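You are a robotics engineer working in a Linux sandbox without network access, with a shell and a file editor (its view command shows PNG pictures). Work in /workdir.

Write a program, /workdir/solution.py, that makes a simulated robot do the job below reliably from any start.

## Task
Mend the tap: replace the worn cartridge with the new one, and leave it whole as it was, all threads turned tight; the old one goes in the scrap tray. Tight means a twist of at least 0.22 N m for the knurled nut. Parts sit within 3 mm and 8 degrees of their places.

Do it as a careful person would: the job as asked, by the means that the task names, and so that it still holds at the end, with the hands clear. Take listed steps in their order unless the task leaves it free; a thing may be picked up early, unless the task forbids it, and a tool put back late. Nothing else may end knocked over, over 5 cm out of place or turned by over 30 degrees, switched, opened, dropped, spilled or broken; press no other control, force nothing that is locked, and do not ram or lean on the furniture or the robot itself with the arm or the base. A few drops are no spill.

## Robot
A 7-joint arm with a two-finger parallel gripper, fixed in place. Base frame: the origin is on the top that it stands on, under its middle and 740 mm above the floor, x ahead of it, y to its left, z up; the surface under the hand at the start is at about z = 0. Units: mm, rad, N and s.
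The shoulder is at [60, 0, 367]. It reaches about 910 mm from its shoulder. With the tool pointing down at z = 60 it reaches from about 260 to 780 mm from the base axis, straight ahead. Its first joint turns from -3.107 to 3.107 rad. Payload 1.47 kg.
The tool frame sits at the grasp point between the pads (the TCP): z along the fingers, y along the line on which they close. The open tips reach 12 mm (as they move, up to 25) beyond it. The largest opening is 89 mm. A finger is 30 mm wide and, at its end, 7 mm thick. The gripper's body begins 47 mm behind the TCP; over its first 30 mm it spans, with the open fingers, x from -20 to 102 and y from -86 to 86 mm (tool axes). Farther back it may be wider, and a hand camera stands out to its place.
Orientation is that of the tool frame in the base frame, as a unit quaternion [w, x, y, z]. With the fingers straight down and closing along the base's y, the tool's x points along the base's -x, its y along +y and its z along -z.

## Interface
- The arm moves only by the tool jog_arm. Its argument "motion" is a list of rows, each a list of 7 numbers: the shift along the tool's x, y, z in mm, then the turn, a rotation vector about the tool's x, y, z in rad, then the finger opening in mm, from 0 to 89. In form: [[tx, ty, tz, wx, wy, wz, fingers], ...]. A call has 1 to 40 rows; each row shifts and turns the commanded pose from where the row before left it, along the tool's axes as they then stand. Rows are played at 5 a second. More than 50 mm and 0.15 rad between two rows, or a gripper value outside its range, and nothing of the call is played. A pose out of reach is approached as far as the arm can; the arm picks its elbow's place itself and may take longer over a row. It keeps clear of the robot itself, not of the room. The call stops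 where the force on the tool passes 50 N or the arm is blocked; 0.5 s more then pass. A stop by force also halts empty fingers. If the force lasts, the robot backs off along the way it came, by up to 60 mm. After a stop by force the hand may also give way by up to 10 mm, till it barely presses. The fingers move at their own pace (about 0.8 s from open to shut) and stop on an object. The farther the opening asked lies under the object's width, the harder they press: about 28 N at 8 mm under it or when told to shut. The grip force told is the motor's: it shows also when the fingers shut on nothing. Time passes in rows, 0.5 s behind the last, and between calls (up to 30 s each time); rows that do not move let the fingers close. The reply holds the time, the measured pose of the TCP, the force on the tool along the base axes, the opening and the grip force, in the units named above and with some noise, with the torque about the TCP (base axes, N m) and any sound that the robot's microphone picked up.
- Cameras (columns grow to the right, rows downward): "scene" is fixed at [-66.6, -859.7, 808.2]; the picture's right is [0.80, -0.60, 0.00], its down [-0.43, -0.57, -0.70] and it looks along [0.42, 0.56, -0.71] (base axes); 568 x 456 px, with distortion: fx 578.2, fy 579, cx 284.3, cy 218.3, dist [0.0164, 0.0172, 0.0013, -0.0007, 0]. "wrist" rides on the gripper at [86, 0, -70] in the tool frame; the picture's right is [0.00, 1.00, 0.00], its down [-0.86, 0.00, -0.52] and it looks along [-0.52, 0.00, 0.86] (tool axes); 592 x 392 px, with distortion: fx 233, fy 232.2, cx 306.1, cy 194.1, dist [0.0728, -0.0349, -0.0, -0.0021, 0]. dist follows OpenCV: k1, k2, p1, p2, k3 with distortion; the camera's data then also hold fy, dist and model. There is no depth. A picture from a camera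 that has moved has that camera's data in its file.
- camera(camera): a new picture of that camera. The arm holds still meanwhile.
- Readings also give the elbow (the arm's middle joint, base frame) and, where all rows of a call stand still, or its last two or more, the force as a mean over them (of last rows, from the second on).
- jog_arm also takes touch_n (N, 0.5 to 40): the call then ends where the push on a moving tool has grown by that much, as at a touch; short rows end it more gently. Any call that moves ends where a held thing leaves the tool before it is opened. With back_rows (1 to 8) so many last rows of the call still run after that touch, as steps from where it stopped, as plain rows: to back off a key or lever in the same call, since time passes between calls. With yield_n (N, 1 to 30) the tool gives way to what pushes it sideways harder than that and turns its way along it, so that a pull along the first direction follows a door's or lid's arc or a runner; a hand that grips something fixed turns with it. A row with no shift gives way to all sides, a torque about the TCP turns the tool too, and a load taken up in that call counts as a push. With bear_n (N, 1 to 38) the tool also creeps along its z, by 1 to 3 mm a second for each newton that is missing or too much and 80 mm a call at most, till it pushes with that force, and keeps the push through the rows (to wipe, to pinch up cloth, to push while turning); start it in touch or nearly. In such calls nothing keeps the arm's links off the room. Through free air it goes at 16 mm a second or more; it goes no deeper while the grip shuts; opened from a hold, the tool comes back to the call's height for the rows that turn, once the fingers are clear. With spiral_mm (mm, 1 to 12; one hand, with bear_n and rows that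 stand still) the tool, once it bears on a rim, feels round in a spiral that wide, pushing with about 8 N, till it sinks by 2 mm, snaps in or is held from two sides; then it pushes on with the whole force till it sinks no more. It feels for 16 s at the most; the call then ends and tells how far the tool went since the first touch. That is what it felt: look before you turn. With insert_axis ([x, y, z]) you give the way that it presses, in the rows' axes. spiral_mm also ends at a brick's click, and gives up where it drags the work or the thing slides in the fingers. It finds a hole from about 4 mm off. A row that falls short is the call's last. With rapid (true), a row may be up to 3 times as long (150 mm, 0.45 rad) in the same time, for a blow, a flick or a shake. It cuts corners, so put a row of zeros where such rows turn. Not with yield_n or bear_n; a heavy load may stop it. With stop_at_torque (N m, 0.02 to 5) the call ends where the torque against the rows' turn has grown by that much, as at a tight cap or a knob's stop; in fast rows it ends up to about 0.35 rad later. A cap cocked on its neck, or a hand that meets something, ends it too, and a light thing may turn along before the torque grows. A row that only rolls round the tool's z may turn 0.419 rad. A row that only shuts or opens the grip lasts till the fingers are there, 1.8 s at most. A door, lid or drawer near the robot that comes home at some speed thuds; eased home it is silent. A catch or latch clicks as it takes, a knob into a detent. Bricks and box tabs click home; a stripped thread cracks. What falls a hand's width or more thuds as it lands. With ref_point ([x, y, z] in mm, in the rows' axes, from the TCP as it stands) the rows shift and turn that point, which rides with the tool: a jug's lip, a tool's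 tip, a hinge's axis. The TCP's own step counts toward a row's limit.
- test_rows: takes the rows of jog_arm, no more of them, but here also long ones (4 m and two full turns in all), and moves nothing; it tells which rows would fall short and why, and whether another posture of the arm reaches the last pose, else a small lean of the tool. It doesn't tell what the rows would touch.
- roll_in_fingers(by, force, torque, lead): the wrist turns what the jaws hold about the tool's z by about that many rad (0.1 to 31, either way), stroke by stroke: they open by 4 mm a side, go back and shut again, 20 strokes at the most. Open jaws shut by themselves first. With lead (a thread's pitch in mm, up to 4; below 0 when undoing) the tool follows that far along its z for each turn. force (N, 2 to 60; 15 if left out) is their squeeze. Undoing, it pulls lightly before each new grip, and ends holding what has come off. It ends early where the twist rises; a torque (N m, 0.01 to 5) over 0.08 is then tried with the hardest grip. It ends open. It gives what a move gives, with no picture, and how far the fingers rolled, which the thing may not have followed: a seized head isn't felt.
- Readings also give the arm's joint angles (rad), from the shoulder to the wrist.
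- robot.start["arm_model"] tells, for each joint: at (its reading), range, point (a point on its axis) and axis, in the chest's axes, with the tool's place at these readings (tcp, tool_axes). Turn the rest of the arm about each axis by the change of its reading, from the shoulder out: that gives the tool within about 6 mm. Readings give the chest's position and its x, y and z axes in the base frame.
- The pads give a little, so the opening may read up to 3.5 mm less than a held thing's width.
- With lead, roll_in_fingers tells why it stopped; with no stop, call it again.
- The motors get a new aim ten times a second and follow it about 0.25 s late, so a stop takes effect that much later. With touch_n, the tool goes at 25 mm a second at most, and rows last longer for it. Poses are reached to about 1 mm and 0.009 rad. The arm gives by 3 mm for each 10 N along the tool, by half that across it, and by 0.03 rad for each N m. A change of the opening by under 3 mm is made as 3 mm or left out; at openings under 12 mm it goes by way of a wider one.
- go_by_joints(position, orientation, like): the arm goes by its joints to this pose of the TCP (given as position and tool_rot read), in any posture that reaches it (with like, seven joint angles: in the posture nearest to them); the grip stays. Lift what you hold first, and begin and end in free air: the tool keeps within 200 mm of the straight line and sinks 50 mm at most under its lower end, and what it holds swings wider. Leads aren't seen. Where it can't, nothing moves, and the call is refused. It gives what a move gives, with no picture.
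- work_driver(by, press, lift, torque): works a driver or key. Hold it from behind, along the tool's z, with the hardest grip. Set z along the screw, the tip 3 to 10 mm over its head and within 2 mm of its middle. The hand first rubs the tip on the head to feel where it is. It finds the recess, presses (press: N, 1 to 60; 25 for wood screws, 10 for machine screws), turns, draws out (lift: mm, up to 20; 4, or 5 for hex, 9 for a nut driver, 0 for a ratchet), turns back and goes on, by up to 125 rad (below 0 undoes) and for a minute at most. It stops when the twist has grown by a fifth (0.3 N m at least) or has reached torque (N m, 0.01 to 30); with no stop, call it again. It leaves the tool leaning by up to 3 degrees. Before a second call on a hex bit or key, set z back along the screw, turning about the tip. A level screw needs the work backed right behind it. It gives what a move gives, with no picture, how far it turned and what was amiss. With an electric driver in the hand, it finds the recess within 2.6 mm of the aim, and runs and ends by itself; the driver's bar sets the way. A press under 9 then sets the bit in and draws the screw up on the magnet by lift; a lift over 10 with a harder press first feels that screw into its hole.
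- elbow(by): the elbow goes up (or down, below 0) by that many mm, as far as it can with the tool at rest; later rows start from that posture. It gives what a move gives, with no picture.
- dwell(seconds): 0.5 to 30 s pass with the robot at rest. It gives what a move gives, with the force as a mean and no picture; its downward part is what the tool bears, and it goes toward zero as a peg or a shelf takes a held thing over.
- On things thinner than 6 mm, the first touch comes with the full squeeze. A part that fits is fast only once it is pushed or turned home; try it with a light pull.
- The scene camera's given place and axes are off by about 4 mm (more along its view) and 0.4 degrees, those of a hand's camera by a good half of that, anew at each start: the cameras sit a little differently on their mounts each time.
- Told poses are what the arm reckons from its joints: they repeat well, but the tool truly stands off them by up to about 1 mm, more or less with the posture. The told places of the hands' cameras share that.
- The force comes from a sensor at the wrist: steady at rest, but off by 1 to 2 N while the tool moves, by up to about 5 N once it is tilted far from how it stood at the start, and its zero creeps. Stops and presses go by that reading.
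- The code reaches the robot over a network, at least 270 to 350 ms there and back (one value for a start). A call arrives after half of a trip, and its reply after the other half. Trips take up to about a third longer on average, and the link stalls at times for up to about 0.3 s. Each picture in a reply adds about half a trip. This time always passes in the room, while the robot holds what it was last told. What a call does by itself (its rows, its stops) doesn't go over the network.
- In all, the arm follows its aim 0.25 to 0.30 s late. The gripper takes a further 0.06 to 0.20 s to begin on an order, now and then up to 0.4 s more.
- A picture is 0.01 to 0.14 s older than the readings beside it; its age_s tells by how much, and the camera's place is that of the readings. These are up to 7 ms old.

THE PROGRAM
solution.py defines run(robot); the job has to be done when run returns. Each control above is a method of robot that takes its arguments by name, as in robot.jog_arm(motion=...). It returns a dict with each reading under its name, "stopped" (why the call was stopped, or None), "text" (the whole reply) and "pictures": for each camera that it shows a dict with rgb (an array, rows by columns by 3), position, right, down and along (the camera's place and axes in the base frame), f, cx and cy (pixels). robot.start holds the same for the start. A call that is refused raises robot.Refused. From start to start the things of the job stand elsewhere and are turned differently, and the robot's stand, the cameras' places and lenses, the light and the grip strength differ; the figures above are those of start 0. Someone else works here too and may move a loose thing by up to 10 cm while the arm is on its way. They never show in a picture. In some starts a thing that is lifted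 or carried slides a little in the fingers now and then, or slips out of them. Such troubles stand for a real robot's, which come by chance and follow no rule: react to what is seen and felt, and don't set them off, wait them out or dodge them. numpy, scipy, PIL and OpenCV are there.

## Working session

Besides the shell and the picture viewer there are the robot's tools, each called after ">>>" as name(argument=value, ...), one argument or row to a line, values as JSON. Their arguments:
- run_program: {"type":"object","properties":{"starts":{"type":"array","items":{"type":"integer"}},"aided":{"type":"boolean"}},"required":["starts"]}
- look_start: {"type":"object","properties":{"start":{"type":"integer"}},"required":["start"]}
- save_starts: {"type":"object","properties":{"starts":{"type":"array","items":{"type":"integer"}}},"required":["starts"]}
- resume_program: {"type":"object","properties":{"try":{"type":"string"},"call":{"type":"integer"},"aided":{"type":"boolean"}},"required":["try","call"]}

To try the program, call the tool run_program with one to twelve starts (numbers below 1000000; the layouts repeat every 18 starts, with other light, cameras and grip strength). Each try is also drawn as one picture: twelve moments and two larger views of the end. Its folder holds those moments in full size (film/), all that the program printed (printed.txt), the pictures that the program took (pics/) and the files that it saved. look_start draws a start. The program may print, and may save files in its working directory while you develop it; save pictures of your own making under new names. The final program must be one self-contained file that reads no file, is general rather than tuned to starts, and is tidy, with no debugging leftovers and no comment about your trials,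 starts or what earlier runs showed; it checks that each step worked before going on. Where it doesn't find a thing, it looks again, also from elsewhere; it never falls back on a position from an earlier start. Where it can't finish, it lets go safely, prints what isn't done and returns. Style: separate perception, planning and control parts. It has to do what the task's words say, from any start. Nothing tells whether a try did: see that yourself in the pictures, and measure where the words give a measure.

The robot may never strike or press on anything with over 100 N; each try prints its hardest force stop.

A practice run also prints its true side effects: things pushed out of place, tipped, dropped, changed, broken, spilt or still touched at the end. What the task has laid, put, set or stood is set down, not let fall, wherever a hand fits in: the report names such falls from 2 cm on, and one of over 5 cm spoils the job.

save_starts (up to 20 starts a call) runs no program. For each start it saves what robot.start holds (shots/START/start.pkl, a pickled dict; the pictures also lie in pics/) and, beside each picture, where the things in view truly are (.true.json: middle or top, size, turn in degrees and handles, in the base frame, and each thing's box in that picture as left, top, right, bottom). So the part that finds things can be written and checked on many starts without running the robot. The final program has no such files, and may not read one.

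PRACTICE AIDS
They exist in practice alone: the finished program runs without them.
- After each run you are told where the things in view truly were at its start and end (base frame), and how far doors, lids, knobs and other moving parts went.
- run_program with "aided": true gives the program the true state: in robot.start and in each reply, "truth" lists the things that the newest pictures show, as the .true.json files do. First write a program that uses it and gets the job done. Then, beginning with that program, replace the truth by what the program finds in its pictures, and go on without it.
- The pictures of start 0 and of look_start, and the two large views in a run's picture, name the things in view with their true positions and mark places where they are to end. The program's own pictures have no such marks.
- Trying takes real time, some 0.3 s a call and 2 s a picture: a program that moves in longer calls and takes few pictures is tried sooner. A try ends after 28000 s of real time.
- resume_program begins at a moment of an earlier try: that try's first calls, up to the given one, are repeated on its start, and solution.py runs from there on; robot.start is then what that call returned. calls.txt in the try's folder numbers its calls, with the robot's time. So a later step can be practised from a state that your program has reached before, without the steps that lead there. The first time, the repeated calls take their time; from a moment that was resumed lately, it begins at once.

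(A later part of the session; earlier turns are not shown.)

```bash
cd /workdir; cat src/d_plan.py
```

```text
# ======================================================================================
# Planning
# ======================================================================================

SHOULDER = np.array([60.0, 0.0, 367.0])
WRIST_HEIGHT, WRIST_OFFSET, ARM_LENGTH = 247.0, 76.0, 632.0
NEAREST_REACH = 200.0
EASY_REACH = (290.0, 630.0)             # between these distances from its axis the arm moves freely
CAMERA_AT = np.array([86.0, 0.0, 70.0])     # in the hand's frame
YAWS = np.radians(np.arange(0, 360, 15))
PITCHES = (-1.05, 0.52)                 # between these the hand and its camera clear the table
SLANTS = np.array([0.52, 0.3, 0.0, -0.3, -0.55, -0.8, -1.0])    # the pitches that are tried
CARRY_HEIGHT = 42.0                     # of a carried part over the table
PLAY = 15.0                             # by how much the fingers stand wider than a fallen part
PUSHES = np.arange(0, 71, 10)           # how far a part that is boxed in may be pushed
DETOUR = 35.0                           # the cost of a hold that leaves a fallen part no more upright
TRESPASS = 25.0                         # the hand goes no deeper into room that was not seen empty
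TALL = 280.0                            # what is taller may stand out of the map of the room
MARGIN = 30.0                           # a hand that is farther from everything counts as clear


@dataclass(frozen=True)
class Block:
    """A box with rounded edges that stands for a known thing."""
    pose: Pose
    half: tuple
    rounding: float = 0.0

    @staticmethod
    def rod(start, end, radius):
        along = end - start
        turn = Rotation.align_vectors([along], [UP])[0].as_matrix()
        return Block(Pose((start + end) / 2, turn), (0, 0, np.linalg.norm(along) / 2), radius)

    def distance(self, points):
        beyond = np.abs(self.pose.local(points)) - self.half
        return np.linalg.norm(np.maximum(beyond, 0), axis=-1) + np.minimum(beyond.max(-1), 0) - self.rounding


def fixture_blocks(tap):
    """The board, the tap's body and the spout."""
    spout = (tap @ Pose.of(0, 0, 0, SPOUT_YAW)).at(SPOUT_LINE)
    return [Block(tap, (BOARD_HALF[0], BOARD_HALF[1] + 12, BOARD_TOP + 4)),
            Block.rod(tap.p, tap.at([0, 0, 75]), 27.0),
            *(Block.rod(start, end, 12.0) for start, end in zip(spout, spout[1:]))]


def part_blocks(part, pose):
    if part in CARTRIDGES:
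        return [Block.rod(pose.at([0, 0, 12]), pose.at([0, 0, 30]), 17.0), Block.rod(pose.p, pose.at([0, 0, 60]), 7.0)]
    rounding = part.height / 2
    blocks = [Block(pose @ Pose.of(0, 0, rounding), (part.radius - rounding,) * 2 + (0,), rounding)]
    if part is HANDLE:
        blocks.append(Block.rod(*pose.at(LEVER - [5, 0, 1]), 9.0))
    return blocks


def tray_blocks(tray):
    """The four walls."""
    x, y = TRAY_HALF - 2
    return [Block(tray @ Pose.of(*middle, 0), (*half, TRAY_RIM)) for sign in (-1, 1)
            for middle, half in (((sign * x, 0), (2, y)), ((0, sign * y), (x, 2)))]


@cache
def hand_points(opening, steep=False):
    """Points all over the hand, in its own frame; the wrist counts too if the hand leans steeply."""
    side, tip = opening / 2, np.interp(opening, [33, 70, 89], [25.5, 19, 13])
    boxes = [((-38, 38), (-53, 53), (60, 130)), ((-22, 22), (-53, 53), (47, 60)),
             ((-57, -38), (-25, 25), (85, 125)), ((75, 105), (-45, 45), (60, 105)),
             ((38, 75), (-25, 25), (85, 105)), ((-42, 42), (-42, 42), (130, 260))]
    boxes += [((-80, 80), (-105, 105), (210, 310))] * steep
    for sign in (-1, 1):
        boxes += [((-12, 12), (sign * side, sign * (side + 9)), (-tip, 15)),
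                  ((-15, 15), (sign * side, sign * (side + 28)), (15, 45)),
                  ((-18, 18), (sign * side, sign * (side + 44)), (45, 72))]
    ticks = ([np.linspace(low, high, int(abs(high - low) / 20) + 2) for low, high in box] for box in boxes)
    return np.concatenate([np.stack(np.meshgrid(*axes), -1).reshape(-1, 3) for axes in ticks])


class Space:
    """The room over the table; a cell is empty once a camera has seen the table through it."""
    STEP = 12.0
    OVERHANG = 10       # layers in which a thing may stand out over empty cells

    def __init__(self):
        axes = np.arange(-600, 960, self.STEP), np.arange(-900, 900, self.STEP), np.arange(1, 25) * self.STEP
        self.cells = np.stack(np.meshgrid(*axes, indexing="ij"), -1).astype(np.float32)
        self.empty = np.zeros(self.cells.shape[:3], bool)
        self._distances = None

    def carve(self, view, tap):
        """Takes in a view; the board and the tray are low, so they count like the table."""
        low = (view.table | view.red).astype(np.uint8)
        board = tap.at([[x * BOARD_HALF[0], y * BOARD_HALF[1], BOARD_TOP]
                        for x in np.linspace(-1, 1, 5) for y in np.linspace(-1, 1, 9)])
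        pixels = view.project(board[view.shows(board)])
        if len(pixels) > 2:
            cv2.fillConvexPoly(low, cv2.convexHull(pixels.round().astype(np.int32)), 1)
        low = np.pad(low, 1)
        index = np.nonzero(~self.empty)
        cells = self.cells[index]
        column, row = np.clip(view.project(cells).round() + 1, 0, np.array(low.shape[::-1]) - 1).astype(int).T
        sight = view.camera.p - cells
        self.empty[index] = (low[row, column] > 0) & (sight[:, 2] > 0.5 * np.hypot(sight[:, 0], sight[:, 1]))
        self._distances = None

    def explain(self, blocks, margin=22.0):
        """Leaves the cells round known things to their blocks."""
        index = np.nonzero(~self.empty)
        self.empty[index] = np.min([block.distance(self.cells[index]) for block in blocks], 0) < margin
        self._distances = None

    def distance(self, points):
        """How far the points are from all that may be there; below 0, how deep they are in it."""
        if self._distances is None:
            layers = np.arange(self.empty.shape[2] + 5)
            heights = np.where(self.empty.any(-1), self.empty.argmax(-1), self.empty.shape[2])
            taken = layers < ndimage.grey_closing(heights, 3)[..., None]
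            taken[..., :self.OVERHANG] |= ~self.empty[..., :self.OVERHANG]
            taken = ndimage.binary_opening(taken, np.ones((2, 2, 1)))
            outside, inside = map(ndimage.distance_transform_edt, (~taken, taken))
            self._distances = (outside - (inside - 1).clip(0) - 0.7) * self.STEP
        index = (points - self.cells[0, 0, 0]) / self.STEP
        return ndimage.map_coordinates(self._distances, np.moveaxis(index, -1, 0), order=1, mode="nearest")


def heading(point):
    return np.arctan2(point[..., 1] - SHOULDER[1], point[..., 0] - SHOULDER[0])


def radius_of(point):
    return np.linalg.norm((point - SHOULDER)[..., :2], axis=-1)


def polar(direction, radius, height):
    x, y = SHOULDER[0] + radius * np.cos(direction), SHOULDER[1] + radius * np.sin(direction)
    return np.stack([x, y, np.full_like(x, height)], -1)


def wrist_roll(hand):
    """About where the last joint stands for a hand pose."""
    return wrap(heading(hand.p) - hand.yaw)


def overreach(hand):
    """By how much a hand pose is too far for the arm."""
    wrist = hand.at(UP * WRIST_HEIGHT) - SHOULDER
    along = wrist @ hand.R[:, 2]
    return np.hypot(np.linalg.norm(wrist - along * hand.R[:, 2]) - WRIST_OFFSET, along) - ARM_LENGTH


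def strain(points):
    """By how much points are nearer to the arm's axis, or farther from it, than suits the arm."""
    return np.maximum(2 * (EASY_REACH[0] - radius_of(points)), radius_of(points) - EASY_REACH[1]).clip(0)


def in_reach(hand):
    return overreach(hand) < 0 and radius_of(hand.at(UP * WRIST_HEIGHT)) > NEAREST_REACH


def drawn_in(hand, nearest=0.0):
    """The pose, shifted toward or from the arm's axis until the arm reaches it."""
    outward = polar(heading(hand.p), 1, 0) - polar(0, 0, 0)
    hand = hand.shifted(outward * max(nearest - radius_of(hand.p), 0))
    while overreach(hand) > 0 and radius_of(hand.p) > 300:
        hand = hand.shifted(-outward * (overreach(hand) + 0.5))
    return hand


def at_height(hand, height):
    return hand.shifted(UP * (height - hand.p[2]))


def backed(hand, by):
    return hand @ Pose.of(0, 0, by)


def way_in(hand):
    return [backed(hand, by) for by in (0, 25, 50, 75, 100)]


def is_steep(hand):
    return bool(abs(hand.pitch) > 0.58)


def level(hand):
    return Pose.of(*hand.p, hand.yaw)


def leeway(hands, points, things):
    """How near the points, riding with the hand poses, come to any of the things."""
    points = np.array([hand.at(points) for hand in hands])
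    return min(thing.distance(points).min() for thing in things)


def line(start, goal, step):
    """Poses on the straight way; a sideways skew of the start wears off on it."""
    angles = np.array([start.yaw, np.arcsin(start.R[2, 1]), start.pitch])
    shift, turn = goal.p - start.p, wrap([goal.yaw, 0, goal.pitch] - angles)
    count = int(np.ceil(max(np.linalg.norm(shift) / step, np.abs(turn).sum() / 0.125, 1)))
    return [Pose(start.p + share * shift, Rotation.from_euler("ZXY", angles + share * turn).as_matrix())
            for share in np.arange(1, count + 1) / count]


def joined(start, corners, goal):
    """Poses on straight ways through some corners."""
    poses = [start]
    for pose in corners:
        if np.linalg.norm(pose.p - poses[-1].p) > 3 or abs(wrap(pose.yaw - poses[-1].yaw)) > 0.02:
            poses += line(poses[-1], pose, 36.0)
    return poses[1:] + line(poses[-1], goal, 36.0)


def sweep(start, roll, goal, height, step=35.0):
    """Upright poses on a level arc round the arm's axis; the hand turns the way that its last joint allows."""
    swing = wrap(heading(goal.p) - heading(start.p))
    near, far = radius_of(start.p), radius_of(goal.p)
    turn = swing + roll - wrap(roll + wrist_roll(goal) - wrist_roll(start))
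    count = int(np.ceil(max(np.hypot(far - near, swing * max(near, far)) / step, abs(turn) / 0.125, 1)))
    return [drawn_in(Pose.of(*polar(heading(start.p) + share * swing, near + share * (far - near), height),
                             start.yaw + share * turn))
            for share in np.arange(count + 1) / count]


def grasp_pose(part, place, yaw, pitch=0.0):
    """The hand on a part that stands at place; it leans about the middle of its pads."""
    return backed(Pose.of(*place.at(UP * (part.hold - 18)), yaw, pitch), 18)


def lengthwise(held):
    """Whether a part is held by its two ends."""
    return abs(held.R[1, 2]) > 0.7


def span(part, held):
    """The width of a fallen part between the pads."""
    return part.height if lengthwise(held) else 2 * part.radius


def lean_of(held):
    """The pitch of a part in the hand."""
    return np.pi / 2 if lengthwise(held) else np.arctan2(held.R[0, 2], held.R[2, 2])


def rest_for(part, held):
    """The most nearly upright pitch for a held part to rest with, the hand's pitch for it, and what that lacks."""
    rests = np.pi * np.array([0.5] if lengthwise(held) else [0, 0.5, -0.5, 1])
    pitches = wrap(rests - lean_of(held))
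    possible = np.clip(pitches, *PITCHES)
    lacks = np.abs(pitches - possible)
    index = np.argmax(lacks < np.where(rests == 0, part.steady, 0.15))
    return rests[index], possible[index], lacks[index]


def righting_cost(part, place, held):
    """How badly a hold on a part that lies at place serves to stand it up."""
    if part is WORN:
        return 0.0
    rest, pitch, lack = rest_for(part, held)
    no_better = abs(rest) > max(place.tilt - 0.3, 0)
    on_lever = (turn_y(pitch) @ held.R)[2, 0] < -0.3
    return DETOUR * no_better + (200 * on_lever if part is HANDLE else 120 * lack)


def holds(part, place):
    """Ways to put the pads on a part as it lies: their height on it, the hand's yaw, and its pitches."""
    height, axis = min(WAIST, part.height / 2 + 3), np.arctan2(*place.R[1::-1, 2])
    if part is HANDLE and abs(place.R[2, 1]) > 0.7:     # on its side: one finger passes the lever by the hub's foot
        return [(0.0, axis, SLANTS[SLANTS <= 0]), (0.0, axis + np.pi, SLANTS[SLANTS >= 0])]
    if part is HANDLE:
        return [(height, place.yaw + turn, SLANTS) for turn in (0, np.pi)]
    if np.sin(place.tilt) < LEANING:
        return [(height, yaw, SLANTS) for yaw in YAWS]
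    endwise = [(part.height / 2, axis + turn, SLANTS) for turn in (-np.pi / 2, np.pi / 2) if abs(place.R[2, 2]) < 0.3]
    return endwise + [(height, axis + turn, SLANTS) for turn in (0, np.pi)]


class Planner:
    """Knows where things are, and chooses hand poses and ways that keep clear of them."""
    LEANS = (0.0, 0.12, -0.12, 0.22, -0.22, 0.35, -0.35)
    TRAVEL_HEIGHTS = (150.0, 175.0, 200.0, 240.0, 290.0, 345.0)

    def __init__(self):
        self.space = Space()
        self.tap = self.tray = None
        self.places = {}        # of the parts that are not in the hand
        self.lost = None        # the part that is being looked for; it may be perched on the tap
        self.strangers = []     # blocks for unknown things that were felt
        self.hindered = []      # hand poses that something was in the way of

    def home(self, part):
        return self.tap.shifted(UP * part.home)

    def note(self, part, place, before=None):
        """Notes where a loose part was seen. The dome shows no turn, so it keeps the one that it had before."""
        if part is DOME and before is not None and place.tilt < LEANING:
            place = Pose.of(*place.p, before.yaw)
        self.places[part], self.lost = place, None
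        self.space.explain(part_blocks(part, place))

    def off_axis(self, pose):
        return np.hypot(*(pose.p - self.tap.p)[:2])

    def on_tap(self, place):
        return self.off_axis(place) < 15 and place.p[2] > 60

    def seated(self, part, place):
        """Whether a part sits on the tap so that it can be taken from straight above."""
        return self.on_tap(place) and (part not in CARTRIDGES or place.tilt < JAMMED)

    def in_tray(self, points, margin=0.0):
        return self.tray is not None and np.all(np.abs(self.tray.local(points)[..., :2]) < TRAY_HALF - margin)

    def tray_holds(self, place, margin=0.0):
        """Whether all of the worn cartridge is over the tray."""
        return self.in_tray(place.at(part_points(WORN)), margin)

    def ground(self, point):
        """The height that a loose part stands at."""
        if np.all(np.abs(self.tap.local(point)[:2]) < BOARD_HALF):
            return BOARD_TOP
        return TRAY_FLOOR if self.in_tray(point) else 0.0

    def blocks(self, without=None):
        if self.tap is None:
            return []
        blocks = fixture_blocks(self.tap) + self.strangers + (tray_blocks(self.tray) if self.tray else [])
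        if self.lost:
            blocks.append(Block.rod(self.tap.p, self.tap.at(UP * (self.lost.entry + self.lost.height - 15)), 25.0))
        return blocks + [block for part, place in self.places.items() if part is not without
                         for block in part_blocks(part, place)]

    def room(self, points, without=None):
        """How far points are from all that is known or may be there."""
        return np.min([thing.distance(points) for thing in self.blocks(without) + [self.space]], 0)

    def in_sight(self, points, view):
        """Whether only empty room lies between a wrist camera and each of some points near the table."""
        fingers = Block(view.hand @ Pose.of(0, 0, 30), (20, 95, 55))
        rays = points[:, None] + np.linspace(-0.06, 0.9, 25)[:, None] * (view.camera.p - points)[:, None]
        return np.all(np.minimum(self.room(rays), fingers.distance(rays)) > 3, 1)

    def crowding(self, hands, points, blocks):
        """A cost that is 0 where the points, riding with the hand poses, are clear of everything."""
        points = np.array([hand.at(points) for hand in hands])
        unseen = self.space.distance(points)
        known = np.min([block.distance(points) for block in blocks], 0) if blocks else np.full(unseen.shape, MARGIN)
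        near = np.clip(1 - np.array([unseen, known]) / MARGIN, 0, 1) ** 2
        return (near.sum(0) + 10 * np.clip(8 - known, 0, 10) + 3 * np.clip(-8 - unseen, 0, 30)).sum(1).max()

    def cost(self, hand, points, blocks):
        """How bad it is to bring the hand to a pose along its own axis."""
        if not in_reach(hand) or leeway(way_in(hand), points, [self.space]) < -TRESPASS:
            return np.inf
        tried = sum((abs(np.sin(hand.yaw - other.yaw)) < 0.4) + 2 * (np.trace(hand.R.T @ other.R) > 2.8)
                    for other in self.hindered if np.hypot(*(hand.p - other.p)[:2]) < 20)
        return self.crowding(way_in(hand), points, blocks) + roll_cost(hand) + 50 * tried

    def cramped(self, part):
        """Whether the hand has no room to take a standing part from above."""
        points, blocks = hand_points(part.opening), self.blocks(without=part)
        return not any(leeway(way_in(hand), points, blocks) > 0 for hand in self.grasps(part)[:5])

    def tap_pose(self, part, yaws):
        """The hand on a part that sits on the tap, with the best of the yaws from the lever."""
        hands = [grasp_pose(part, self.home(part), self.tap.yaw + yaw) for yaw in yaws]
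        return min(hands, key=lambda hand: self.cost(hand, hand_points(part.opening), []))

    def grasps(self, part):
        """Hand poses for a loose part, the best first."""
        place, points, blocks = self.places[part], hand_points(part.opening), self.blocks(without=part)
        yaws = place.yaw + (np.array([0, np.pi]) if part is HANDLE else YAWS)

        def cost(hand):
            fitting = at_height(self.tap @ place.inverse() @ hand, part.home + part.hold)
            keyed = part in (HANDLE, DOME, NEW)
            return (self.cost(hand, points, blocks) + 60 * abs(hand.pitch)
                    + keyed * min(self.cost(fitting, points, []), 20))
        hands = [grasp_pose(part, place, yaw, lean) for yaw in yaws for lean in self.LEANS]
        return ranked({hand: cost(hand) for hand in hands})

    def awkward_costs(self, part, place, limit=np.inf):
        """Hand poses for a part that has fallen or is cramped, with their costs; good ones let it be stood up."""
        blocks, costs = self.blocks(without=part), {}
        for height, yaw, pitches in holds(part, place):
            pad = place.at(UP * height)
            for pitch in pitches:
                hand = backed(Pose.of(*pad[:2], max(pad[2], self.ground(pad) + 15), yaw, pitch), 18)
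                held = hand.inverse() @ place
                righting, inward = righting_cost(part, place, held), 1 - np.cos(yaw - heading(hand.p))
                if righting < limit:
                    costs[hand] = (self.cost(hand, hand_points(span(part, held) + PLAY, is_steep(hand)), blocks)
                                   + righting + 5 * abs(pitch) + 10 * lengthwise(held) + 40 * is_steep(hand) * inward)
        return costs

    def awkward_grasps(self, part):
        return ranked(self.awkward_costs(part, self.places[part]))

    def boxed_in(self, part):
        """Whether even the best hold on a loose part leaves no room for the hand behind its fingertips."""
        place, things = self.places[part], self.blocks(without=part) + [self.space]
        for hand in self.awkward_grasps(part)[:1]:
            points = hand_points(span(part, hand.inverse() @ place) + PLAY, is_steep(hand))
            return not self.on_tap(place) and leeway(way_in(hand), points[points[:, 2] > 15], things) < 0
        return True

    def push_gains(self, part, way):
        """How much room a part gains beside and over it, for each of the lengths that it may be pushed along a way."""
        track = self.places[part].at(UP * WAIST) + np.outer(PUSHES, way)
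        low, high = self.room(np.array([track, track + 80 * UP]), without=part).clip(0, 80)
        return np.where(np.minimum.accumulate(low) > 8, low + high - low[0] - high[0], 0)

    def pushes(self, part):
        """Poses of the shut hand behind a part, each with a shift that pushes it into more room; the best first."""
        place, blocks = self.places[part], self.blocks(without=part)
        middle, shifts, costs = place.at(UP * WAIST), {}, {}

        def free(hand):
            return in_reach(hand) and leeway([hand], hand_points(0, is_steep(hand)), blocks + [self.space]) > -2
        for way in circle(np.zeros(3), 1.0, ANY, 12).points:
            gains = self.push_gains(part, way)
            tip = middle - way * (20 + np.max((middle - place.at(part_points(part))) @ way))
            for yaw, pitch in product(YAWS, [0.65, *SLANTS]) if gains.max() > 10 else ():
                hand = backed(Pose.of(*tip[:2], self.ground(middle) + 6 + 12 * abs(np.sin(pitch)), yaw, pitch), 25)
                ends = (hand.shifted(way * (8 + length)) for length in PUSHES)
                reached = gains[:len(list(takewhile(free, ends)))]
                if reached.max(initial=0) > 10 and all(map(free, way_in(hand))):
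                    shifts[hand] = way * (8 + PUSHES[reached.argmax()])
                    costs[hand] = self.cost(hand, hand_points(0, is_steep(hand)), blocks) / 30 - reached.max()
        return {hand: shifts[hand] for hand in ranked(costs)}

    def way_clear(self, part, hand, width):
        """The level shift that brings a part, and the hand on it, into the most room."""
        points = np.concatenate([hand_points(width + PLAY), hand.local(self.places[part].at(part_points(part)))])
        blocks = self.blocks(without=part)
        return min((turn_z(yaw) @ [length, 0, 0] for yaw in YAWS for length in (30, 45)), key=lambda shift: sum(
            self.crowding([hand.shifted(share * shift)], points, blocks) for share in (0.3, 1.0)))

    def free_spots(self, start, steep):
        """Points of free table, with a cost that is low near the tap and near start, and where there is much room."""
        spots = level_grid(SHOULDER, 720, 20.0, 12.0).reshape(-1, 3)
        spots = spots[self.room(spots) > 50]
        x, y, _ = self.tap.local(spots).T
        beyond_spout = np.abs(wrap(np.arctan2(y, x) - SPOUT_YAW)) < 0.8
        directions, radii = heading(spots), radius_of(spots)
        shares = np.linspace(0, 1, 15)[:, None]
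        ways = polar(directions + shares * wrap(heading(start.p) - directions),
                     radii + shares * (radius_of(start.p) - radii), 130)
        wrists = polar(directions, radii - 215, 135) if steep else spots
        costs = (0.5 * (np.hypot(x, y) + np.abs(y)) + 0.6 * np.hypot(*(spots - start.p).T[:2]) + 120 * beyond_spout
                 + 5 * (70 - self.space.distance(ways).min(0)).clip(0) + 3 * np.maximum(strain(spots), strain(wrists))
                 + 6 * (90 - self.room(spots)).clip(0) + 1000 * (self.room(spots) < 60)
                 + 8 * steep * (130 - self.room(wrists)).clip(0))
        return [(spots[index], costs[index] / 50) for index in np.argsort(costs)]

    def parkings(self, part, held, start):
        """Hand poses that set a held part on free table, as upright as can be, the best first."""
        rest, pitch, _ = rest_for(part, held)
        steep = bool(pitch < -0.6)
        points = hand_points(max(part.opening, span(part, held) + 22 * steep), steep)
        points, blocks = np.concatenate([points, held.at(part_points(part))]), self.blocks()
        again = rest != 0 and part is not WORN      # it will still lie, and needs room to be stood up from there
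        costs = {}
        for spot, cost in self.free_spots(start, steep)[::5 if again else 1][:80 if steep else 25]:
            for turn in wrap(heading(spot) + np.array([-0.15, 0, 0.15]) - start.yaw if steep else YAWS[::2]):
                hand = setting(part, held, spot, 0.0, start.yaw + turn, pitch)
                costs[hand] = self.cost(hand, points, blocks) + cost + 0.6 * abs(turn)
        if again:
            costs = {hand: costs[hand] + min([80, *self.awkward_costs(part, hand @ held, DETOUR).values()])
                     for hand in ranked(costs)[:150]}
        return ranked(costs)

    def scrappings(self, held, start):
        """Hand poses that set the held cartridge in the tray, standing or lying, the best first."""
        lean = lean_of(held)
        square = np.round(lean / (np.pi / 2)) * np.pi / 2 - lean
        points, blocks = hand_points(span(WORN, held) + PLAY), self.blocks()
        costs = {}
        for x, y in product((-1, 0, 1), repeat=2):
            spot = self.tray.at([*(TRAY_HALF - 32) * [x, y], 0])
            for yaw, more in product(self.tray.yaw + YAWS[::2], self.LEANS + (0.5, -0.5)):
                hand = setting(WORN, held, spot, TRAY_FLOOR, yaw, np.clip(square + more, *PITCHES))
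                if self.tray_holds(hand @ held, 12):
                    costs[hand] = (self.cost(hand, points, blocks) + 40 * abs(hand.pitch - square)
                                   + 3 * (abs(x) + abs(y)) + abs(wrap(yaw - start.yaw)))
        return ranked(costs)

    def route(self, start, roll, goal, points):
        """The lowest clear way: straight up, across, and down to the goal."""
        blocks, ways = self.blocks(), []
        for height in self.TRAVEL_HEIGHTS[0 if self.tap else -1:]:
            height = max(height, goal.p[2], min(start.p[2], 180))
            across = sweep(start, roll, goal, height)
            middle = across[2:-2] or across
            grazes = leeway(middle, points, [self.space]) < 5
            ways.append((self.crowding(middle, points, blocks) + 20 * grazes + height / 25, across))
        across = min(ways, key=lambda way: way[0])[1]
        up = [drawn_in(pose) for pose in line(start, at_height(level(start), across[0].p[2]), 25.0)]
        down = [drawn_in(pose) for pose in line(at_height(level(goal), across[0].p[2]), goal, 25.0)]
        return up + across[1:] + down

    def lowest(self, hand, opening, margin, floor, load=np.zeros((0, 3))):
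        """The lowest height from which up a hand pose, and what it carries, keeps a margin from everything."""
        heights = np.arange(floor, self.TRAVEL_HEIGHTS[-1], 6.0)
        points = at_height(hand, 0).at(np.concatenate([hand_points(opening, is_steep(hand)), load]))
        blocked = np.any(self.room(points + heights[:, None, None] * UP) < margin, 1)
        return heights[blocked].max(initial=floor - 6.0) + 6.0

    def carriages(self, start, roll, goal, part, held):
        """Low ways for a held part, which cross the board's edge by the shortest line; the best first."""
        load = held.at(part_points(part))
        floor = CARRY_HEIGHT - min((load @ pose.R[2]).min() for pose in (start, level(start), goal))
        leaving, coming = (self.off_axis(pose @ held) < 15 for pose in (start, goal))
        ways = []
        for side in (1, -1) if leaving != coming else (0,):
            aside = self.tap.R[:, 0] * side * (BOARD_HALF[0] + part.radius + 20)
            first = drawn_in(level(start).shifted(aside), NEAREST_REACH + 15) if leaving else level(start)
            last = drawn_in(level(goal).shifted(aside), NEAREST_REACH + 15) if coming else level(goal)
            across = sweep(first, wrap(roll + wrap(wrist_roll(first) - wrist_roll(start))), last, floor, 18.0)
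            poses = [start] + line(start, first, 30.0)[:-1] + across + line(last, goal, 30.0)
            heights = [self.lowest(pose, span(part, held), 15.0, floor, load) for pose in poses]
            heights = ndimage.maximum_filter1d(heights, 3)
            heights[-1] = max(heights[-1], goal.p[2])
            heights = np.minimum(np.maximum.accumulate(heights), np.maximum.accumulate(heights[::-1])[::-1])
            poses = [drawn_in(at_height(pose, height)) for pose, height in zip(poses, heights)]
            track = np.array([pose.p for pose in poses])
            lengths = np.linalg.norm(np.diff(track, axis=0), axis=1)
            ways.append((lengths @ (heights - floor + 20 + strain(track) / 2)[1:], joined(start, poses, goal)))
        return [poses for _, poses in sorted(ways, key=lambda way: way[0])]

    def viewpoints(self, point, roll):
        """Low hand poses that show a point from three sides, if there is room; the first is near the present roll."""
        rolls = np.linspace(1, -1, 9) * np.copysign(2.3, roll)
        hands = [drawn_in(Pose.of(*point[:2], 150, heading(point) - roll) @ Pose.of(15, 0, 0), 240.0) for roll in rolls]
        heights = np.array([self.lowest(hand, 89, 25.0, point[2] + 110) for hand in hands])
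        hands = [drawn_in(at_height(hand, height)) for hand, height in zip(hands, heights)]
        sights = np.array([np.linspace(point + UP * WAIST, hand.at(CAMERA_AT), 30)[5:] for hand in hands])
        room = np.min([block.distance(sights) for block in self.blocks()], (0, 2))
        faults = np.clip(20 - room, 0, 25) / 10 + heights / 80

        def worth(trio):
            return np.sqrt(np.diff(trio)).sum() - faults[list(trio)].sum()
        trios = combinations(np.nonzero(heights <= TALL)[0], 3)
        return [hands[index] for index in max(trios, key=worth, default=())]

    def lookout(self, point, height, roll=0.0):
        """A hand pose from which the camera shows a point and what is round it."""
        return drawn_in(Pose.of(*point[:2], height, heading(point) - roll), nearest=260.0)


def roll_cost(hand):
    roll = abs(wrist_roll(hand))
    return 0.2 * roll + 60 * max(roll - 2.4, 0) ** 2


def setting(part, held, spot, ground, yaw, pitch):
    """The hand pose with this yaw and pitch in which a held part touches the ground at a spot."""
    hand = Pose.of(0, 0, 0, yaw, pitch)
    place = hand @ held
    return hand.shifted([*(spot - place.at(UP * WAIST))[:2], ground - underside(part, place)])


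def ranked(costs):
    """The hand poses of finite cost, the best first."""
    return sorted((hand for hand in costs if np.isfinite(costs[hand])), key=costs.get)
```

```bash
cd /workdir; cat src/e_arm.py
```

```text
# ======================================================================================
# Control
# ======================================================================================

FLIP = np.array([1.0, -1.0, -1.0])      # between the hand's axes and the robot's tool axes
SLIPPED, SHORT, BALKED = "left the tool", "out of reach", "near the robot's body"
GIVE = 0.35                             # of the arm and the fingers together, in mm per N
SQUEEZE = 7.5                           # by how much the fingers are told to close beyond a part's width


class Trouble(Exception):
    """A step did not work."""


class Unreached(Trouble):
    """The arm cannot get to a pose."""


class Missed(Trouble):
    """The fingers did not get a part."""

    def __init__(self, part, how="was not where the fingers reached for it"):
        super().__init__(f"the {part.name} {how}")
        self.part = part


class Dropped(Missed):
    """The held part has left the fingers."""

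    def __init__(self, part):
        super().__init__(part, "slipped out of the fingers")


class Arm:
    """Moves the hand between poses, and notices when it is stopped or loses what it holds."""

    def __init__(self, robot):
        self.robot = robot
        self.opening = 89.0
        self.holding = None
        self.sounds = []
        self._note(robot.start)
        self.mount = self.pose.inverse() @ told_camera(robot.start["pictures"]["wrist"])

    def _note(self, reply):
        w, x, y, z = reply["tool_rot"]
        self.pose = Pose(np.array(reply["position"], float), Rotation.from_quat([x, y, z, w]).as_matrix() * FLIP)
        self.gap, self.force = reply["finger_gap"], reply["contact_force"]
        self.joints, self.elbow = reply["joint angles"], np.array(reply["elbow"], float)
        self.roll = self.joints[6]
        self.stopped = reply["stopped"] or SHORT * any(key.startswith(SHORT) for key in reply)
        if reply.get("heard"):
            self.sounds.append(str(reply["heard"]))
        if self.holding and (SLIPPED in self.stopped or self.gap < self.opening + 2.5):
            part, self.holding = self.holding, None
            raise Dropped(part)
        return self.stopped

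    def heard_snap(self):
        """Whether a part has snapped home since the last time of asking, and has not popped off again."""
        sounds, self.sounds = " ".join(self.sounds), []
        return sounds.rfind("snap") > sounds.rfind("pop")

    def look(self, camera="wrist"):
        picture = self.robot.camera(camera=camera)["pictures"][camera]
        if camera == "wrist":
            return View(picture, self.pose @ self.mount, self.pose)
        return View(picture, told_camera(picture))

    def _rows(self, poses):
        rows, before = [], self.pose
        for pose in poses:
            step = before.inverse() @ pose
            turn = Rotation.from_matrix(step.R).as_rotvec()
            rows.append([*map(float, step.p * FLIP), *map(float, turn * FLIP), self.opening])
            before = pose
        return rows

    def _play(self, rows, **options):
        for first in range(0, len(rows), 40):
            if self._note(self.robot.jog_arm(motion=rows[first:first + 40], **options)):
                break
        return self.stopped

    def _still(self, count=1):
        return [[0, 0, 0, 0, 0, 0, self.opening]] * count

    def reaches(self, poses):
        sparse = poses[::-1][::int(np.ceil(len(poses) / 30))][::-1]
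        return not self.robot.test_rows(motion=self._rows(sparse)).get("would fall short")

    def _go(self, poses, step, **options):
        """Plays the way through the poses. It goes on where empty fingers come off a thing or the arm only balks."""
        for _ in range(8):
            poses = [pose for start, goal in zip([self.pose] + poses, poses) for pose in line(start, goal, step)]
            stop = self._play(self._rows(poses) + self._still(), **options)
            if SLIPPED not in stop and BALKED not in stop:
                break
            poses, step = poses[np.argmin([np.linalg.norm(pose.p - self.pose.p) for pose in poses]):], min(step, 12.0)
        return stop

    def follow(self, poses):
        """Goes through the poses and comes to rest."""
        stop = self._go(poses, 45.0)
        if stop and stop != SHORT and BALKED not in stop:
            raise Trouble(f"the arm was {stop.split(';')[0]}")
        if stop and np.linalg.norm(self.pose.p - poses[-1].p) > 10:
            raise Unreached("a pose is out of the arm's reach")

    def move(self, goal, step=30.0):
        self.follow(line(self.pose, goal, step))

    def rise(self, by, step=20.0):
        self.follow([drawn_in(pose) for pose in line(self.pose, self.pose.shifted(UP * by), step)])

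    def straighten(self):
        if abs(self.pose.pitch) > 0.05:
            upright = drawn_in(level(self.pose), NEAREST_REACH + 15)
            self.follow([drawn_in(pose) for pose in line(self.pose, upright, 30.0)])

    @property
    def elbow_aside(self):
        return abs((self.elbow - SHOULDER) @ turn_z(heading(self.pose.p))[:, 1]) > 120

    @property
    def twisted(self):
        """Whether the forearm has turned over or the shoulder has wound up, which brings joints near their ends."""
        return abs(self.joints[4]) > 1.7 or abs(self.joints[0] - heading(self.pose.p)) > 1.0

    def raise_elbow(self):
        self._note(self.robot.elbow(by=300))

    def go_by_joints(self, goal):
        """Goes to a pose in the arm's usual posture, if it can; the hand swings, so it has to be high up."""
        x, y, z, w = Rotation.from_matrix(goal.R * FLIP).as_quat()
        like = [heading(goal.p), 0.0, 0.0, 1.87, 0.0, 1.3, wrist_roll(goal)]
        with suppress(self.robot.Refused):
            self._note(self.robot.go_by_joints(position=goal.p.tolist(), orientation=[w, x, y, z], like=like))
        return not self.twisted

    def feel(self, goal, touch, step=5.0, **options):
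        """Goes straight toward the goal until it touches something; tells whether it did."""
        return bool(self._go([goal], step, touch_n=touch, **options))

    def settle(self, goal, tolerance=0.35):
        """Creeps the last bit onto a pose."""
        for _ in range(5):
            miss = goal.p - self.pose.p
            if np.hypot(*miss[:2]) < tolerance and abs(miss[2]) < 0.8 and abs(wrap(goal.yaw - self.pose.yaw)) < 0.012:
                break
            self.move(goal)

    def fingers(self, opening):
        self.opening = float(min(opening, 89))
        self._play(self._still())

    def pinch(self, part, width):
        """Shuts the fingers on a part where it has about that width."""
        self.fingers(width - SQUEEZE)
        self._play(self._still(2))
        if abs(self.gap - width) > 4:
            raise Missed(part)

    def grip(self, part, width):
        self.pinch(part, width)
        self.holding = part

    def comes_up(self, part):
        """Tries the part between the fingers with a pull that is too light to pop it off, and lowers it again."""
        self._play(self._still(3))
        start, free = self.pose, self.force[2]
        self.pinch(part, part.width)
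        for _ in range(10):
            if free - self.force[2] > 5:
                return False
            self._play([[0, 0, -0.5, 0, 0, 0, self.opening]] + self._still(3))
        self.move(start, step=1.0)
        return True

    def release(self, opening):
        self.holding = None
        self.fingers(opening)

    def press(self, force):
        """Pushes down slowly with the fingertips, and lifts them off again."""
        self.feel(self.pose.shifted(-UP * (4 + GIVE * force)), touch=force, step=0.8)
        self._play(self._rows(line(self.pose, self.pose.shifted(UP * 10), 5.0)) + self._still())

    def wiggle(self, turn):
        """Turns the held part about the hand's axis while it bears lightly on what is under it."""
        count = int(np.ceil(abs(turn) / 0.02))
        self._play([[0, 0, 0, 0, 0, -turn / count, self.opening]] * count, bear_n=5, yield_n=1.5, stop_at_torque=0.3)

    def swivel(self, point, turn):
        """Turns the held part slowly about the upright through a point, up to a stop; returns how far it went."""
        axis, start = Pose.of(*point), self.pose
        angles = np.linspace(0, turn, int(abs(turn) / 0.012) + 2)[1:]
        poses = [axis @ Pose.of(0, 0, 0, angle) @ axis.inverse() @ start for angle in angles]
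        self._play(self._rows(poses), stop_at_torque=0.08)
        return wrap(self.pose.yaw - start.yaw)

    def feel_round(self):
        """Lets a held part that bears on a rim find its way in."""
        self._play(self._still(5), bear_n=9, spiral_mm=3)

    def screw(self, turn, force, torque):
        """Turns the nut between the jaws, clockwise if turn is above 0; returns why it stopped."""
        lead = float(np.sign(turn) * THREAD_PITCH)
        return self._note(self.robot.roll_in_fingers(by=turn, force=force, torque=torque, lead=lead))
```

```bash
cd /workdir; sed -n 1,340p src/f_job.py
```

```text
# ======================================================================================
# The job
# ======================================================================================

SURE, FAINT = 0.55, 0.35    # support from which a part counts as seen: anywhere, and where it is expected
DISTINCT, PLAUSIBLE = 0.33, 0.28    # clearness of a find that ends a search, and of the best one that a search accepts
CLEAR = 155.0               # a part whose foot is this high passes over the cartridge's stem
TRIES = 5
ALOFT = ((370, 420), (470, 400))    # radii and heights of the hand; at the second the upper arm can stand upright
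# The shifts of the hand that are tried where a part lands on a rim.
AIMS = ((2.2, 0), (-2.2, 0), (1.1, 1.9), (-1.1, -1.9), (1.1, -1.9), (-1.1, 1.9), (0, 0))
# The hand's place and yaw over the board for the first views.
SURVEY = ((20, 0, 345, 0), (60, 130, 345, 1.3), (90, -130, 345, 2.4), (0, 0, 250, 1.4), (0, 0, 195, 0))


class Job:
    def __init__(self, robot):
        self.robot = robot
        self.arm = Arm(robot)
        self.plan = Planner()
        self.held = None            # pose of the held part in the hand
        self.gripped = None         # the same as a free fit told it when the part was gripped

    # ---------------------------------------------------------------- looking and going

    def look(self):
        view = self.arm.look()
        if self.plan.tap and view.hand.p[2] > 130:
            self.plan.space.carve(view, self.plan.tap)
        return view

    def route(self, goal):
        if not self.arm.holding:
            return self.plan.route(self.arm.pose, self.arm.roll, goal, hand_points(self.arm.gap))
        *better, last = self.plan.carriages(self.arm.pose, self.arm.roll, goal, self.arm.holding, self.held)
        return next(filter(self.arm.reaches, better), last)

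    def untwist(self):
        """Takes the hand aloft, where the arm can change to its usual posture."""
        for radius, height in ALOFT:
            aloft = self.plan.lookout(polar(heading(self.arm.pose.p), radius, 0), height)
            under = at_height(aloft, self.plan.lowest(aloft, 89, 25.0, max(self.arm.pose.p[2], 200)))
            for goal in (under, aloft):
                with suppress(Unreached):
                    self.arm.follow(self.route(goal))
            self.arm.raise_elbow()
            if self.arm.pose.p[2] > 300 and self.arm.go_by_joints(aloft):
                return

    def limber(self):
        """Keeps the empty arm in its usual posture."""
        if self.arm.holding:
            return
        if self.arm.elbow_aside:
            self.arm.raise_elbow()
        if self.arm.twisted or self.arm.elbow_aside:
            self.untwist()

    def travel(self, goal):
        self.limber()
        self.arm.follow(self.route(goal))

    def look_from(self, hand):
        """A view from that hand pose, or from as near to it as the arm gets and there is room."""
        height = self.plan.lowest(hand, 89, 15.0, hand.p[2]) if self.plan.tap else hand.p[2]
        if height <= max(hand.p[2], TALL):
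            with suppress(Unreached):
                self.travel(drawn_in(at_height(hand, height)))
        return self.look()

    def above(self, hand):
        """The pose over a hand pose from which it is looked at and approached."""
        if self.arm.holding:
            return drawn_in(hand.shifted(UP * CARRY_HEIGHT))
        return drawn_in(backed(hand, np.clip((150 - hand.p[2]) / np.cos(hand.pitch), 55, 130)))

    def choose(self, hands):
        """The first of the hand poses that the arm can get to, if need be from another posture."""
        for prepare in (self.limber, self.untwist):
            prepare()
            for hand in hands[:12]:
                if self.arm.reaches(self.route(self.above(hand)) + [hand]):
                    return hand
        raise Trouble("the arm reaches no fitting pose")

    def approach(self, hand, opening):
        """Brings the fingers over a hand pose, which counts as hindered until they are there."""
        self.arm.fingers(opening)
        self.plan.hindered.append(hand)
        self.travel(self.above(hand))
        self.plan.hindered.pop()

    def descend(self, hand, part=None):
        """Lowers the hand with care; part is the loose one that it goes for."""
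        if self.arm.feel(hand, touch=7):
            self.plan.hindered.append(hand)
            raise Missed(part, "was not reached") if part else Trouble("something is in the hand's way")

    def survey(self):
        """Finds the tap and the tray, sets the camera right and maps the room."""
        self.plan = Planner()
        scene = self.arm.look("scene")
        board = find_board(scene) or self.seek(find_board)
        side = np.sign(wrist_roll(board))
        views = []
        for x, y, z, yaw in SURVEY:
            hand = Pose.of(*board.at([x, y * side, z]), board.yaw + side * yaw)
            views.append(self.look_from(drawn_in(hand, nearest=280.0 if z > 300 else 0.0)))
        dots, score = find_dots(views[-2:], board.p, 45, HANDLE.home + DOT_HEIGHT)
        flipped = abs(wrap(dots.yaw - board.yaw)) > np.pi / 2
        tap, mount, support = calibrate(views, Pose.of(*dots.p[:2], 0, board.yaw + np.pi * flipped), self.arm.mount)
        if score < 0.12 or support < SURE:
            raise Trouble("the tap was not made out")
        self.arm.mount, self.plan.tap = mount, tap
        self.plan.places = {part: self.plan.home(part) for part in (HANDLE, DOME, NUT, WORN)}
        self.plan.tray = find_tray(scene)
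        for view in [scene] + views:
            self.plan.space.carve(view, tap)
        self.plan.space.explain(self.plan.blocks())
        self.spot(NEW, views, tap.p, 420)

    def seek(self, finder):
        """Looks over the whole table, with both cameras, for the board or the tray."""
        start = heading(self.arm.pose.p)
        for direction in sorted(np.arange(-1.6, 1.7, 0.8), key=lambda direction: abs(direction - start)):
            view = self.look_from(self.plan.lookout(polar(direction, 430, 0), 345, roll=2.4))
            found = finder(view) or finder(self.arm.look("scene"))
            if found:
                return found
        raise Trouble("the tap or the tray was not found")

    def spot(self, part, views, centre, reach, least=SURE):
        """Notes where the views show a loose part; tells whether they do."""
        found = []
        for view in views:
            for ground in (0.0, TRAY_FLOOR, BOARD_TOP):
                place, support = find_part(view, part, centre, reach, ground)
                if support >= least and self.plan.ground(place.p) == ground:
                    found.append((support / np.linalg.norm(view.camera.p - place.p), place))
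                    break
        if found:
            self.plan.note(part, max(found, key=lambda entry: entry[0])[1], self.plan.places.get(part))
        return bool(found)

    def inspect(self, part, point):
        """Looks at a point from three sides; returns the likeliest pose of a part there and its clearness."""
        views = [self.look_from(hand) for hand in self.plan.viewpoints(point, self.arm.roll)]
        if not views:
            return None, 0.0
        place, score = find_body(views, part, point)
        if self.plan.seated(part, place):
            place = at_height(self.plan.tap, place.p[2])
        elif place.tilt < LEANING and not self.plan.on_tap(place):
            place = Pose.of(*place.p[:2], self.plan.ground(place.p), place.yaw)
        return place, score

    def sightings(self, part, stations):
        """Looks down from some stations, and yields the points where a part seems to be."""
        for centre, height, roll in stations:
            view = self.look_from(self.plan.lookout(centre, height, roll))
            place, support = find_part(view, part, centre, height, 0.0)
            if support >= SURE:
                yield place.p
            yield from find_strays(view, part, centre, 1.3 * height, self.plan.in_sight)[:2]
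            if FAINT <= support < SURE:
                yield place.p

    def leads(self, part, last):
        """Yields points where a part may be: round its last place, anywhere, on the board, on the tap."""
        tap = self.plan.tap
        on_tap = [tap.at(UP * height) for height in (part.rest - 2, part.entry - 4)]
        if last is not None:
            if part in CARTRIDGES and self.plan.off_axis(last) < 25:
                yield from on_tap
            yield from self.sightings(part, [(last.p, 200, roll) for roll in (0.0, 2.2, -2.2)])
            yield last.p * [1, 1, 0]
        around = tap.at([[0, 0, 0], [150, 180, 0], [150, -180, 0], [-100, -200, 0], [-100, 200, 0], [330, 0, 0]])
        yield from self.sightings(part, [(centre, 290, roll) for roll in (0.0, 2.2) for centre in around])
        yield from (tap.at([0, y, 0]) for y in (-55, 55, -110, 110))
        yield from on_tap

    def spot_on_tap(self, part):
        """Notes where a part sits upright on the tap; tells whether it does."""
        for roll in (0.0, 2.2):
            view = self.look_from(self.plan.lookout(self.plan.tap.p, 200, roll))
            place, support = find_on_tap(view, part, self.plan.tap)
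            if support >= SURE and self.plan.seated(part, place):
                self.plan.note(part, at_height(self.plan.tap, place.p[2]))
                return True
        return False

    def search(self, part):
        """Finds a part, however it lies."""
        last, self.plan.lost = self.plan.places.pop(part, None), part
        self.arm.fingers(89)
        if last is not None and self.plan.off_axis(last) < 40 and part is not WORN and self.spot_on_tap(part):
            return
        taken = [place.p for place in self.plan.places.values() if not self.plan.on_tap(place)]
        best = (None, PLAUSIBLE)
        for point in self.leads(part, last):
            if all(np.linalg.norm(point - other) > 25 for other in taken):
                taken.append(point)
                best = max(best, self.inspect(part, point), key=lambda find: find[1])
                if best[1] >= DISTINCT:
                    break
        if best[0] is None:
            raise Trouble(f"the {part.name} was not found")
        self.plan.note(part, best[0], last)

    def see_tray(self):
        """Finds the tray anew, rising till the camera shows it."""
        for _ in range(3):
            tray = find_tray(self.look(), self.plan.tray.p, 180, 2.0)
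            if tray:
                return tray
            self.arm.rise(45)
        return self.seek(find_tray)

    def see_lug(self):
        """Looks straight down on the new cartridge to see which way its lug points; False if it is not there."""
        for roll in (0.0, 2.0, -2.0):
            last = self.plan.places[NEW].p
            hand = Pose.of(*last[:2], 190, heading(last) - roll) @ Pose.of(-self.arm.mount.p[0], 0, 0)
            view = self.look_from(drawn_in(hand, nearest=240.0))
            if self.spot(NEW, [view], last, 130) or self.spot(NEW, [view], last, 10, FAINT):
                self.plan.places[NEW], score = find_lug([view], self.plan.places[NEW])
                if score > 0.25:
                    return True
        return False

    def note_grip(self, part, place):
        """Shuts the fingers on a part that stands at about place, and sees how it lies in them."""
        self.arm.grip(part, part.width)
        del self.plan.places[part]
        view = self.look()
        centred = place.shifted(-view.hand.R[:, 1] * view.hand.local(place.at(UP * part.hold))[1])
        seen, support = fit_part(view, part, centred, STANDING)
        place = seen if support >= FAINT and not self.plan.on_tap(place) else centred
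        self.held = view.hand.inverse() @ place
        self.gripped = view.hand.inverse() @ fit_part(view, part, place, SUNK)[0]
        return view

    def check_hold(self):
        """Sees whether the held part has slid in the fingers; returns its pose, and whether that was seen."""
        if self.gripped is None:
            return self.arm.pose @ self.held, False
        part, view = self.arm.holding, self.look()
        seen, support = find_slide(view, part, view.hand @ self.gripped)
        seen = view.hand.inverse() @ seen
        slide = seen @ self.gripped.inverse()
        sure = support >= FAINT and part is not WORN
        if sure and (np.linalg.norm(seen.p - self.gripped.p) > 1.5 or slide.tilt > 0.01):
            self.held, self.gripped = slide @ self.held, seen
        return view.hand @ self.held, sure

    # ---------------------------------------------------------------- taking and setting down

    def take_loose(self, part):
        """Picks up a loose part. One that has fallen or is cramped is first stood on free table, unless it is scrap."""
        if part not in self.plan.places:
            self.search(part)
        confirmed = False
        for _ in range(2 * TRIES):
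            if self.is_on_tap(part):
                raise Trouble(f"the {part.name} has fallen onto the tap")
            place = self.plan.places[part]
            if place.tilt < LEANING and not self.plan.on_tap(place) and not self.plan.cramped(part):
                if (part is not NEW or self.see_lug()) and self.take_standing(part, confirmed):
                    return
            elif not (self.plan.boxed_in(part) and self.push_out(part)):
                self.take_awkward(part)
                if part is WORN:
                    return
                self.park()
            self.search(part)
            confirmed = np.linalg.norm(self.plan.places[part].p - place.p) < 6
        raise Trouble(f"the {part.name} does not stay standing in its place")

    def take_standing(self, part, confirmed):
        """Picks up a standing part, looking on the way down; False if it is neither seen nor confirmed there."""
        hand = self.choose(self.plan.grasps(part))
        self.approach(hand, part.opening)
        for stage, lift in enumerate((part.height + 48 - part.hold, 0.0, None)):
            before = self.plan.places[part]
            place, support = fit_part(self.look(), part, before, STANDING)
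            if support >= FAINT and np.linalg.norm(place.p - before.p) < 8:
                self.plan.places[part] = place
                hand = grasp_pose(part, place, hand.yaw + wrap(place.yaw - before.yaw), hand.pitch)
            elif stage < 2 and not confirmed:
                self.plan.hindered.append(hand)
                self.arm.move(self.above(hand))
                return False
            if lift is not None:
                self.descend(backed(hand, lift), part)
        self.arm.settle(hand, tolerance=0.7)
        self.note_grip(part, self.plan.places[part])
        self.arm.move(drawn_in(backed(self.arm.pose, 40)), step=8.0)
        return True

    def take_awkward(self, part):
        """Picks up a part as it lies, from whichever side there is room."""
        place = self.plan.places[part]
        hand = self.choose(self.plan.awkward_grasps(part))
        width = span(part, hand.inverse() @ place)
        self.approach(hand, width + PLAY)
        self.descend(backed(hand, 45), part)
        self.arm.settle(backed(hand, 45), tolerance=1.0)
        try:
            self.descend(hand, part)
        except Missed:
            if np.linalg.norm(self.arm.pose.p - hand.p) < 22 and not is_steep(hand):
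                self.draw_clear(part, width)
            raise
        self.arm.settle(hand, tolerance=1.0)
        self.arm.grip(part, width)
        del self.plan.places[part]
        held = self.arm.pose.inverse() @ place
        self.held, self.gripped = held.shifted([0, -held.at(UP * part.height / 2)[1], 0]), None
        self.arm.rise(8, step=4.0)
        self.arm.move(drawn_in(backed(self.arm.pose, 45 + 70 * is_steep(hand))), step=8.0)
        self.arm.straighten()

    def push_out(self, part):
        """Pushes a part out into the open with the shut fingers; False if there is no room for that."""
        pushes = self.plan.pushes(part)
        if pushes:
            hand = self.choose(list(pushes))
            self.approach(hand, 0)
            self.descend(hand, part)
            self.arm.feel(hand.shifted(pushes[hand]), touch=8, step=3.0)
            self.plan.places[part] = self.plan.places[part].shifted(self.arm.pose.p - hand.p)
            self.arm.move(hand, step=8.0)
            self.arm.move(self.above(hand), step=15.0)
            self.arm.straighten()
        return bool(pushes)

    def draw_clear(self, part, width):
        """Takes a part by its top, where a finger has landed on something beside it, and slides it away from that."""
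```

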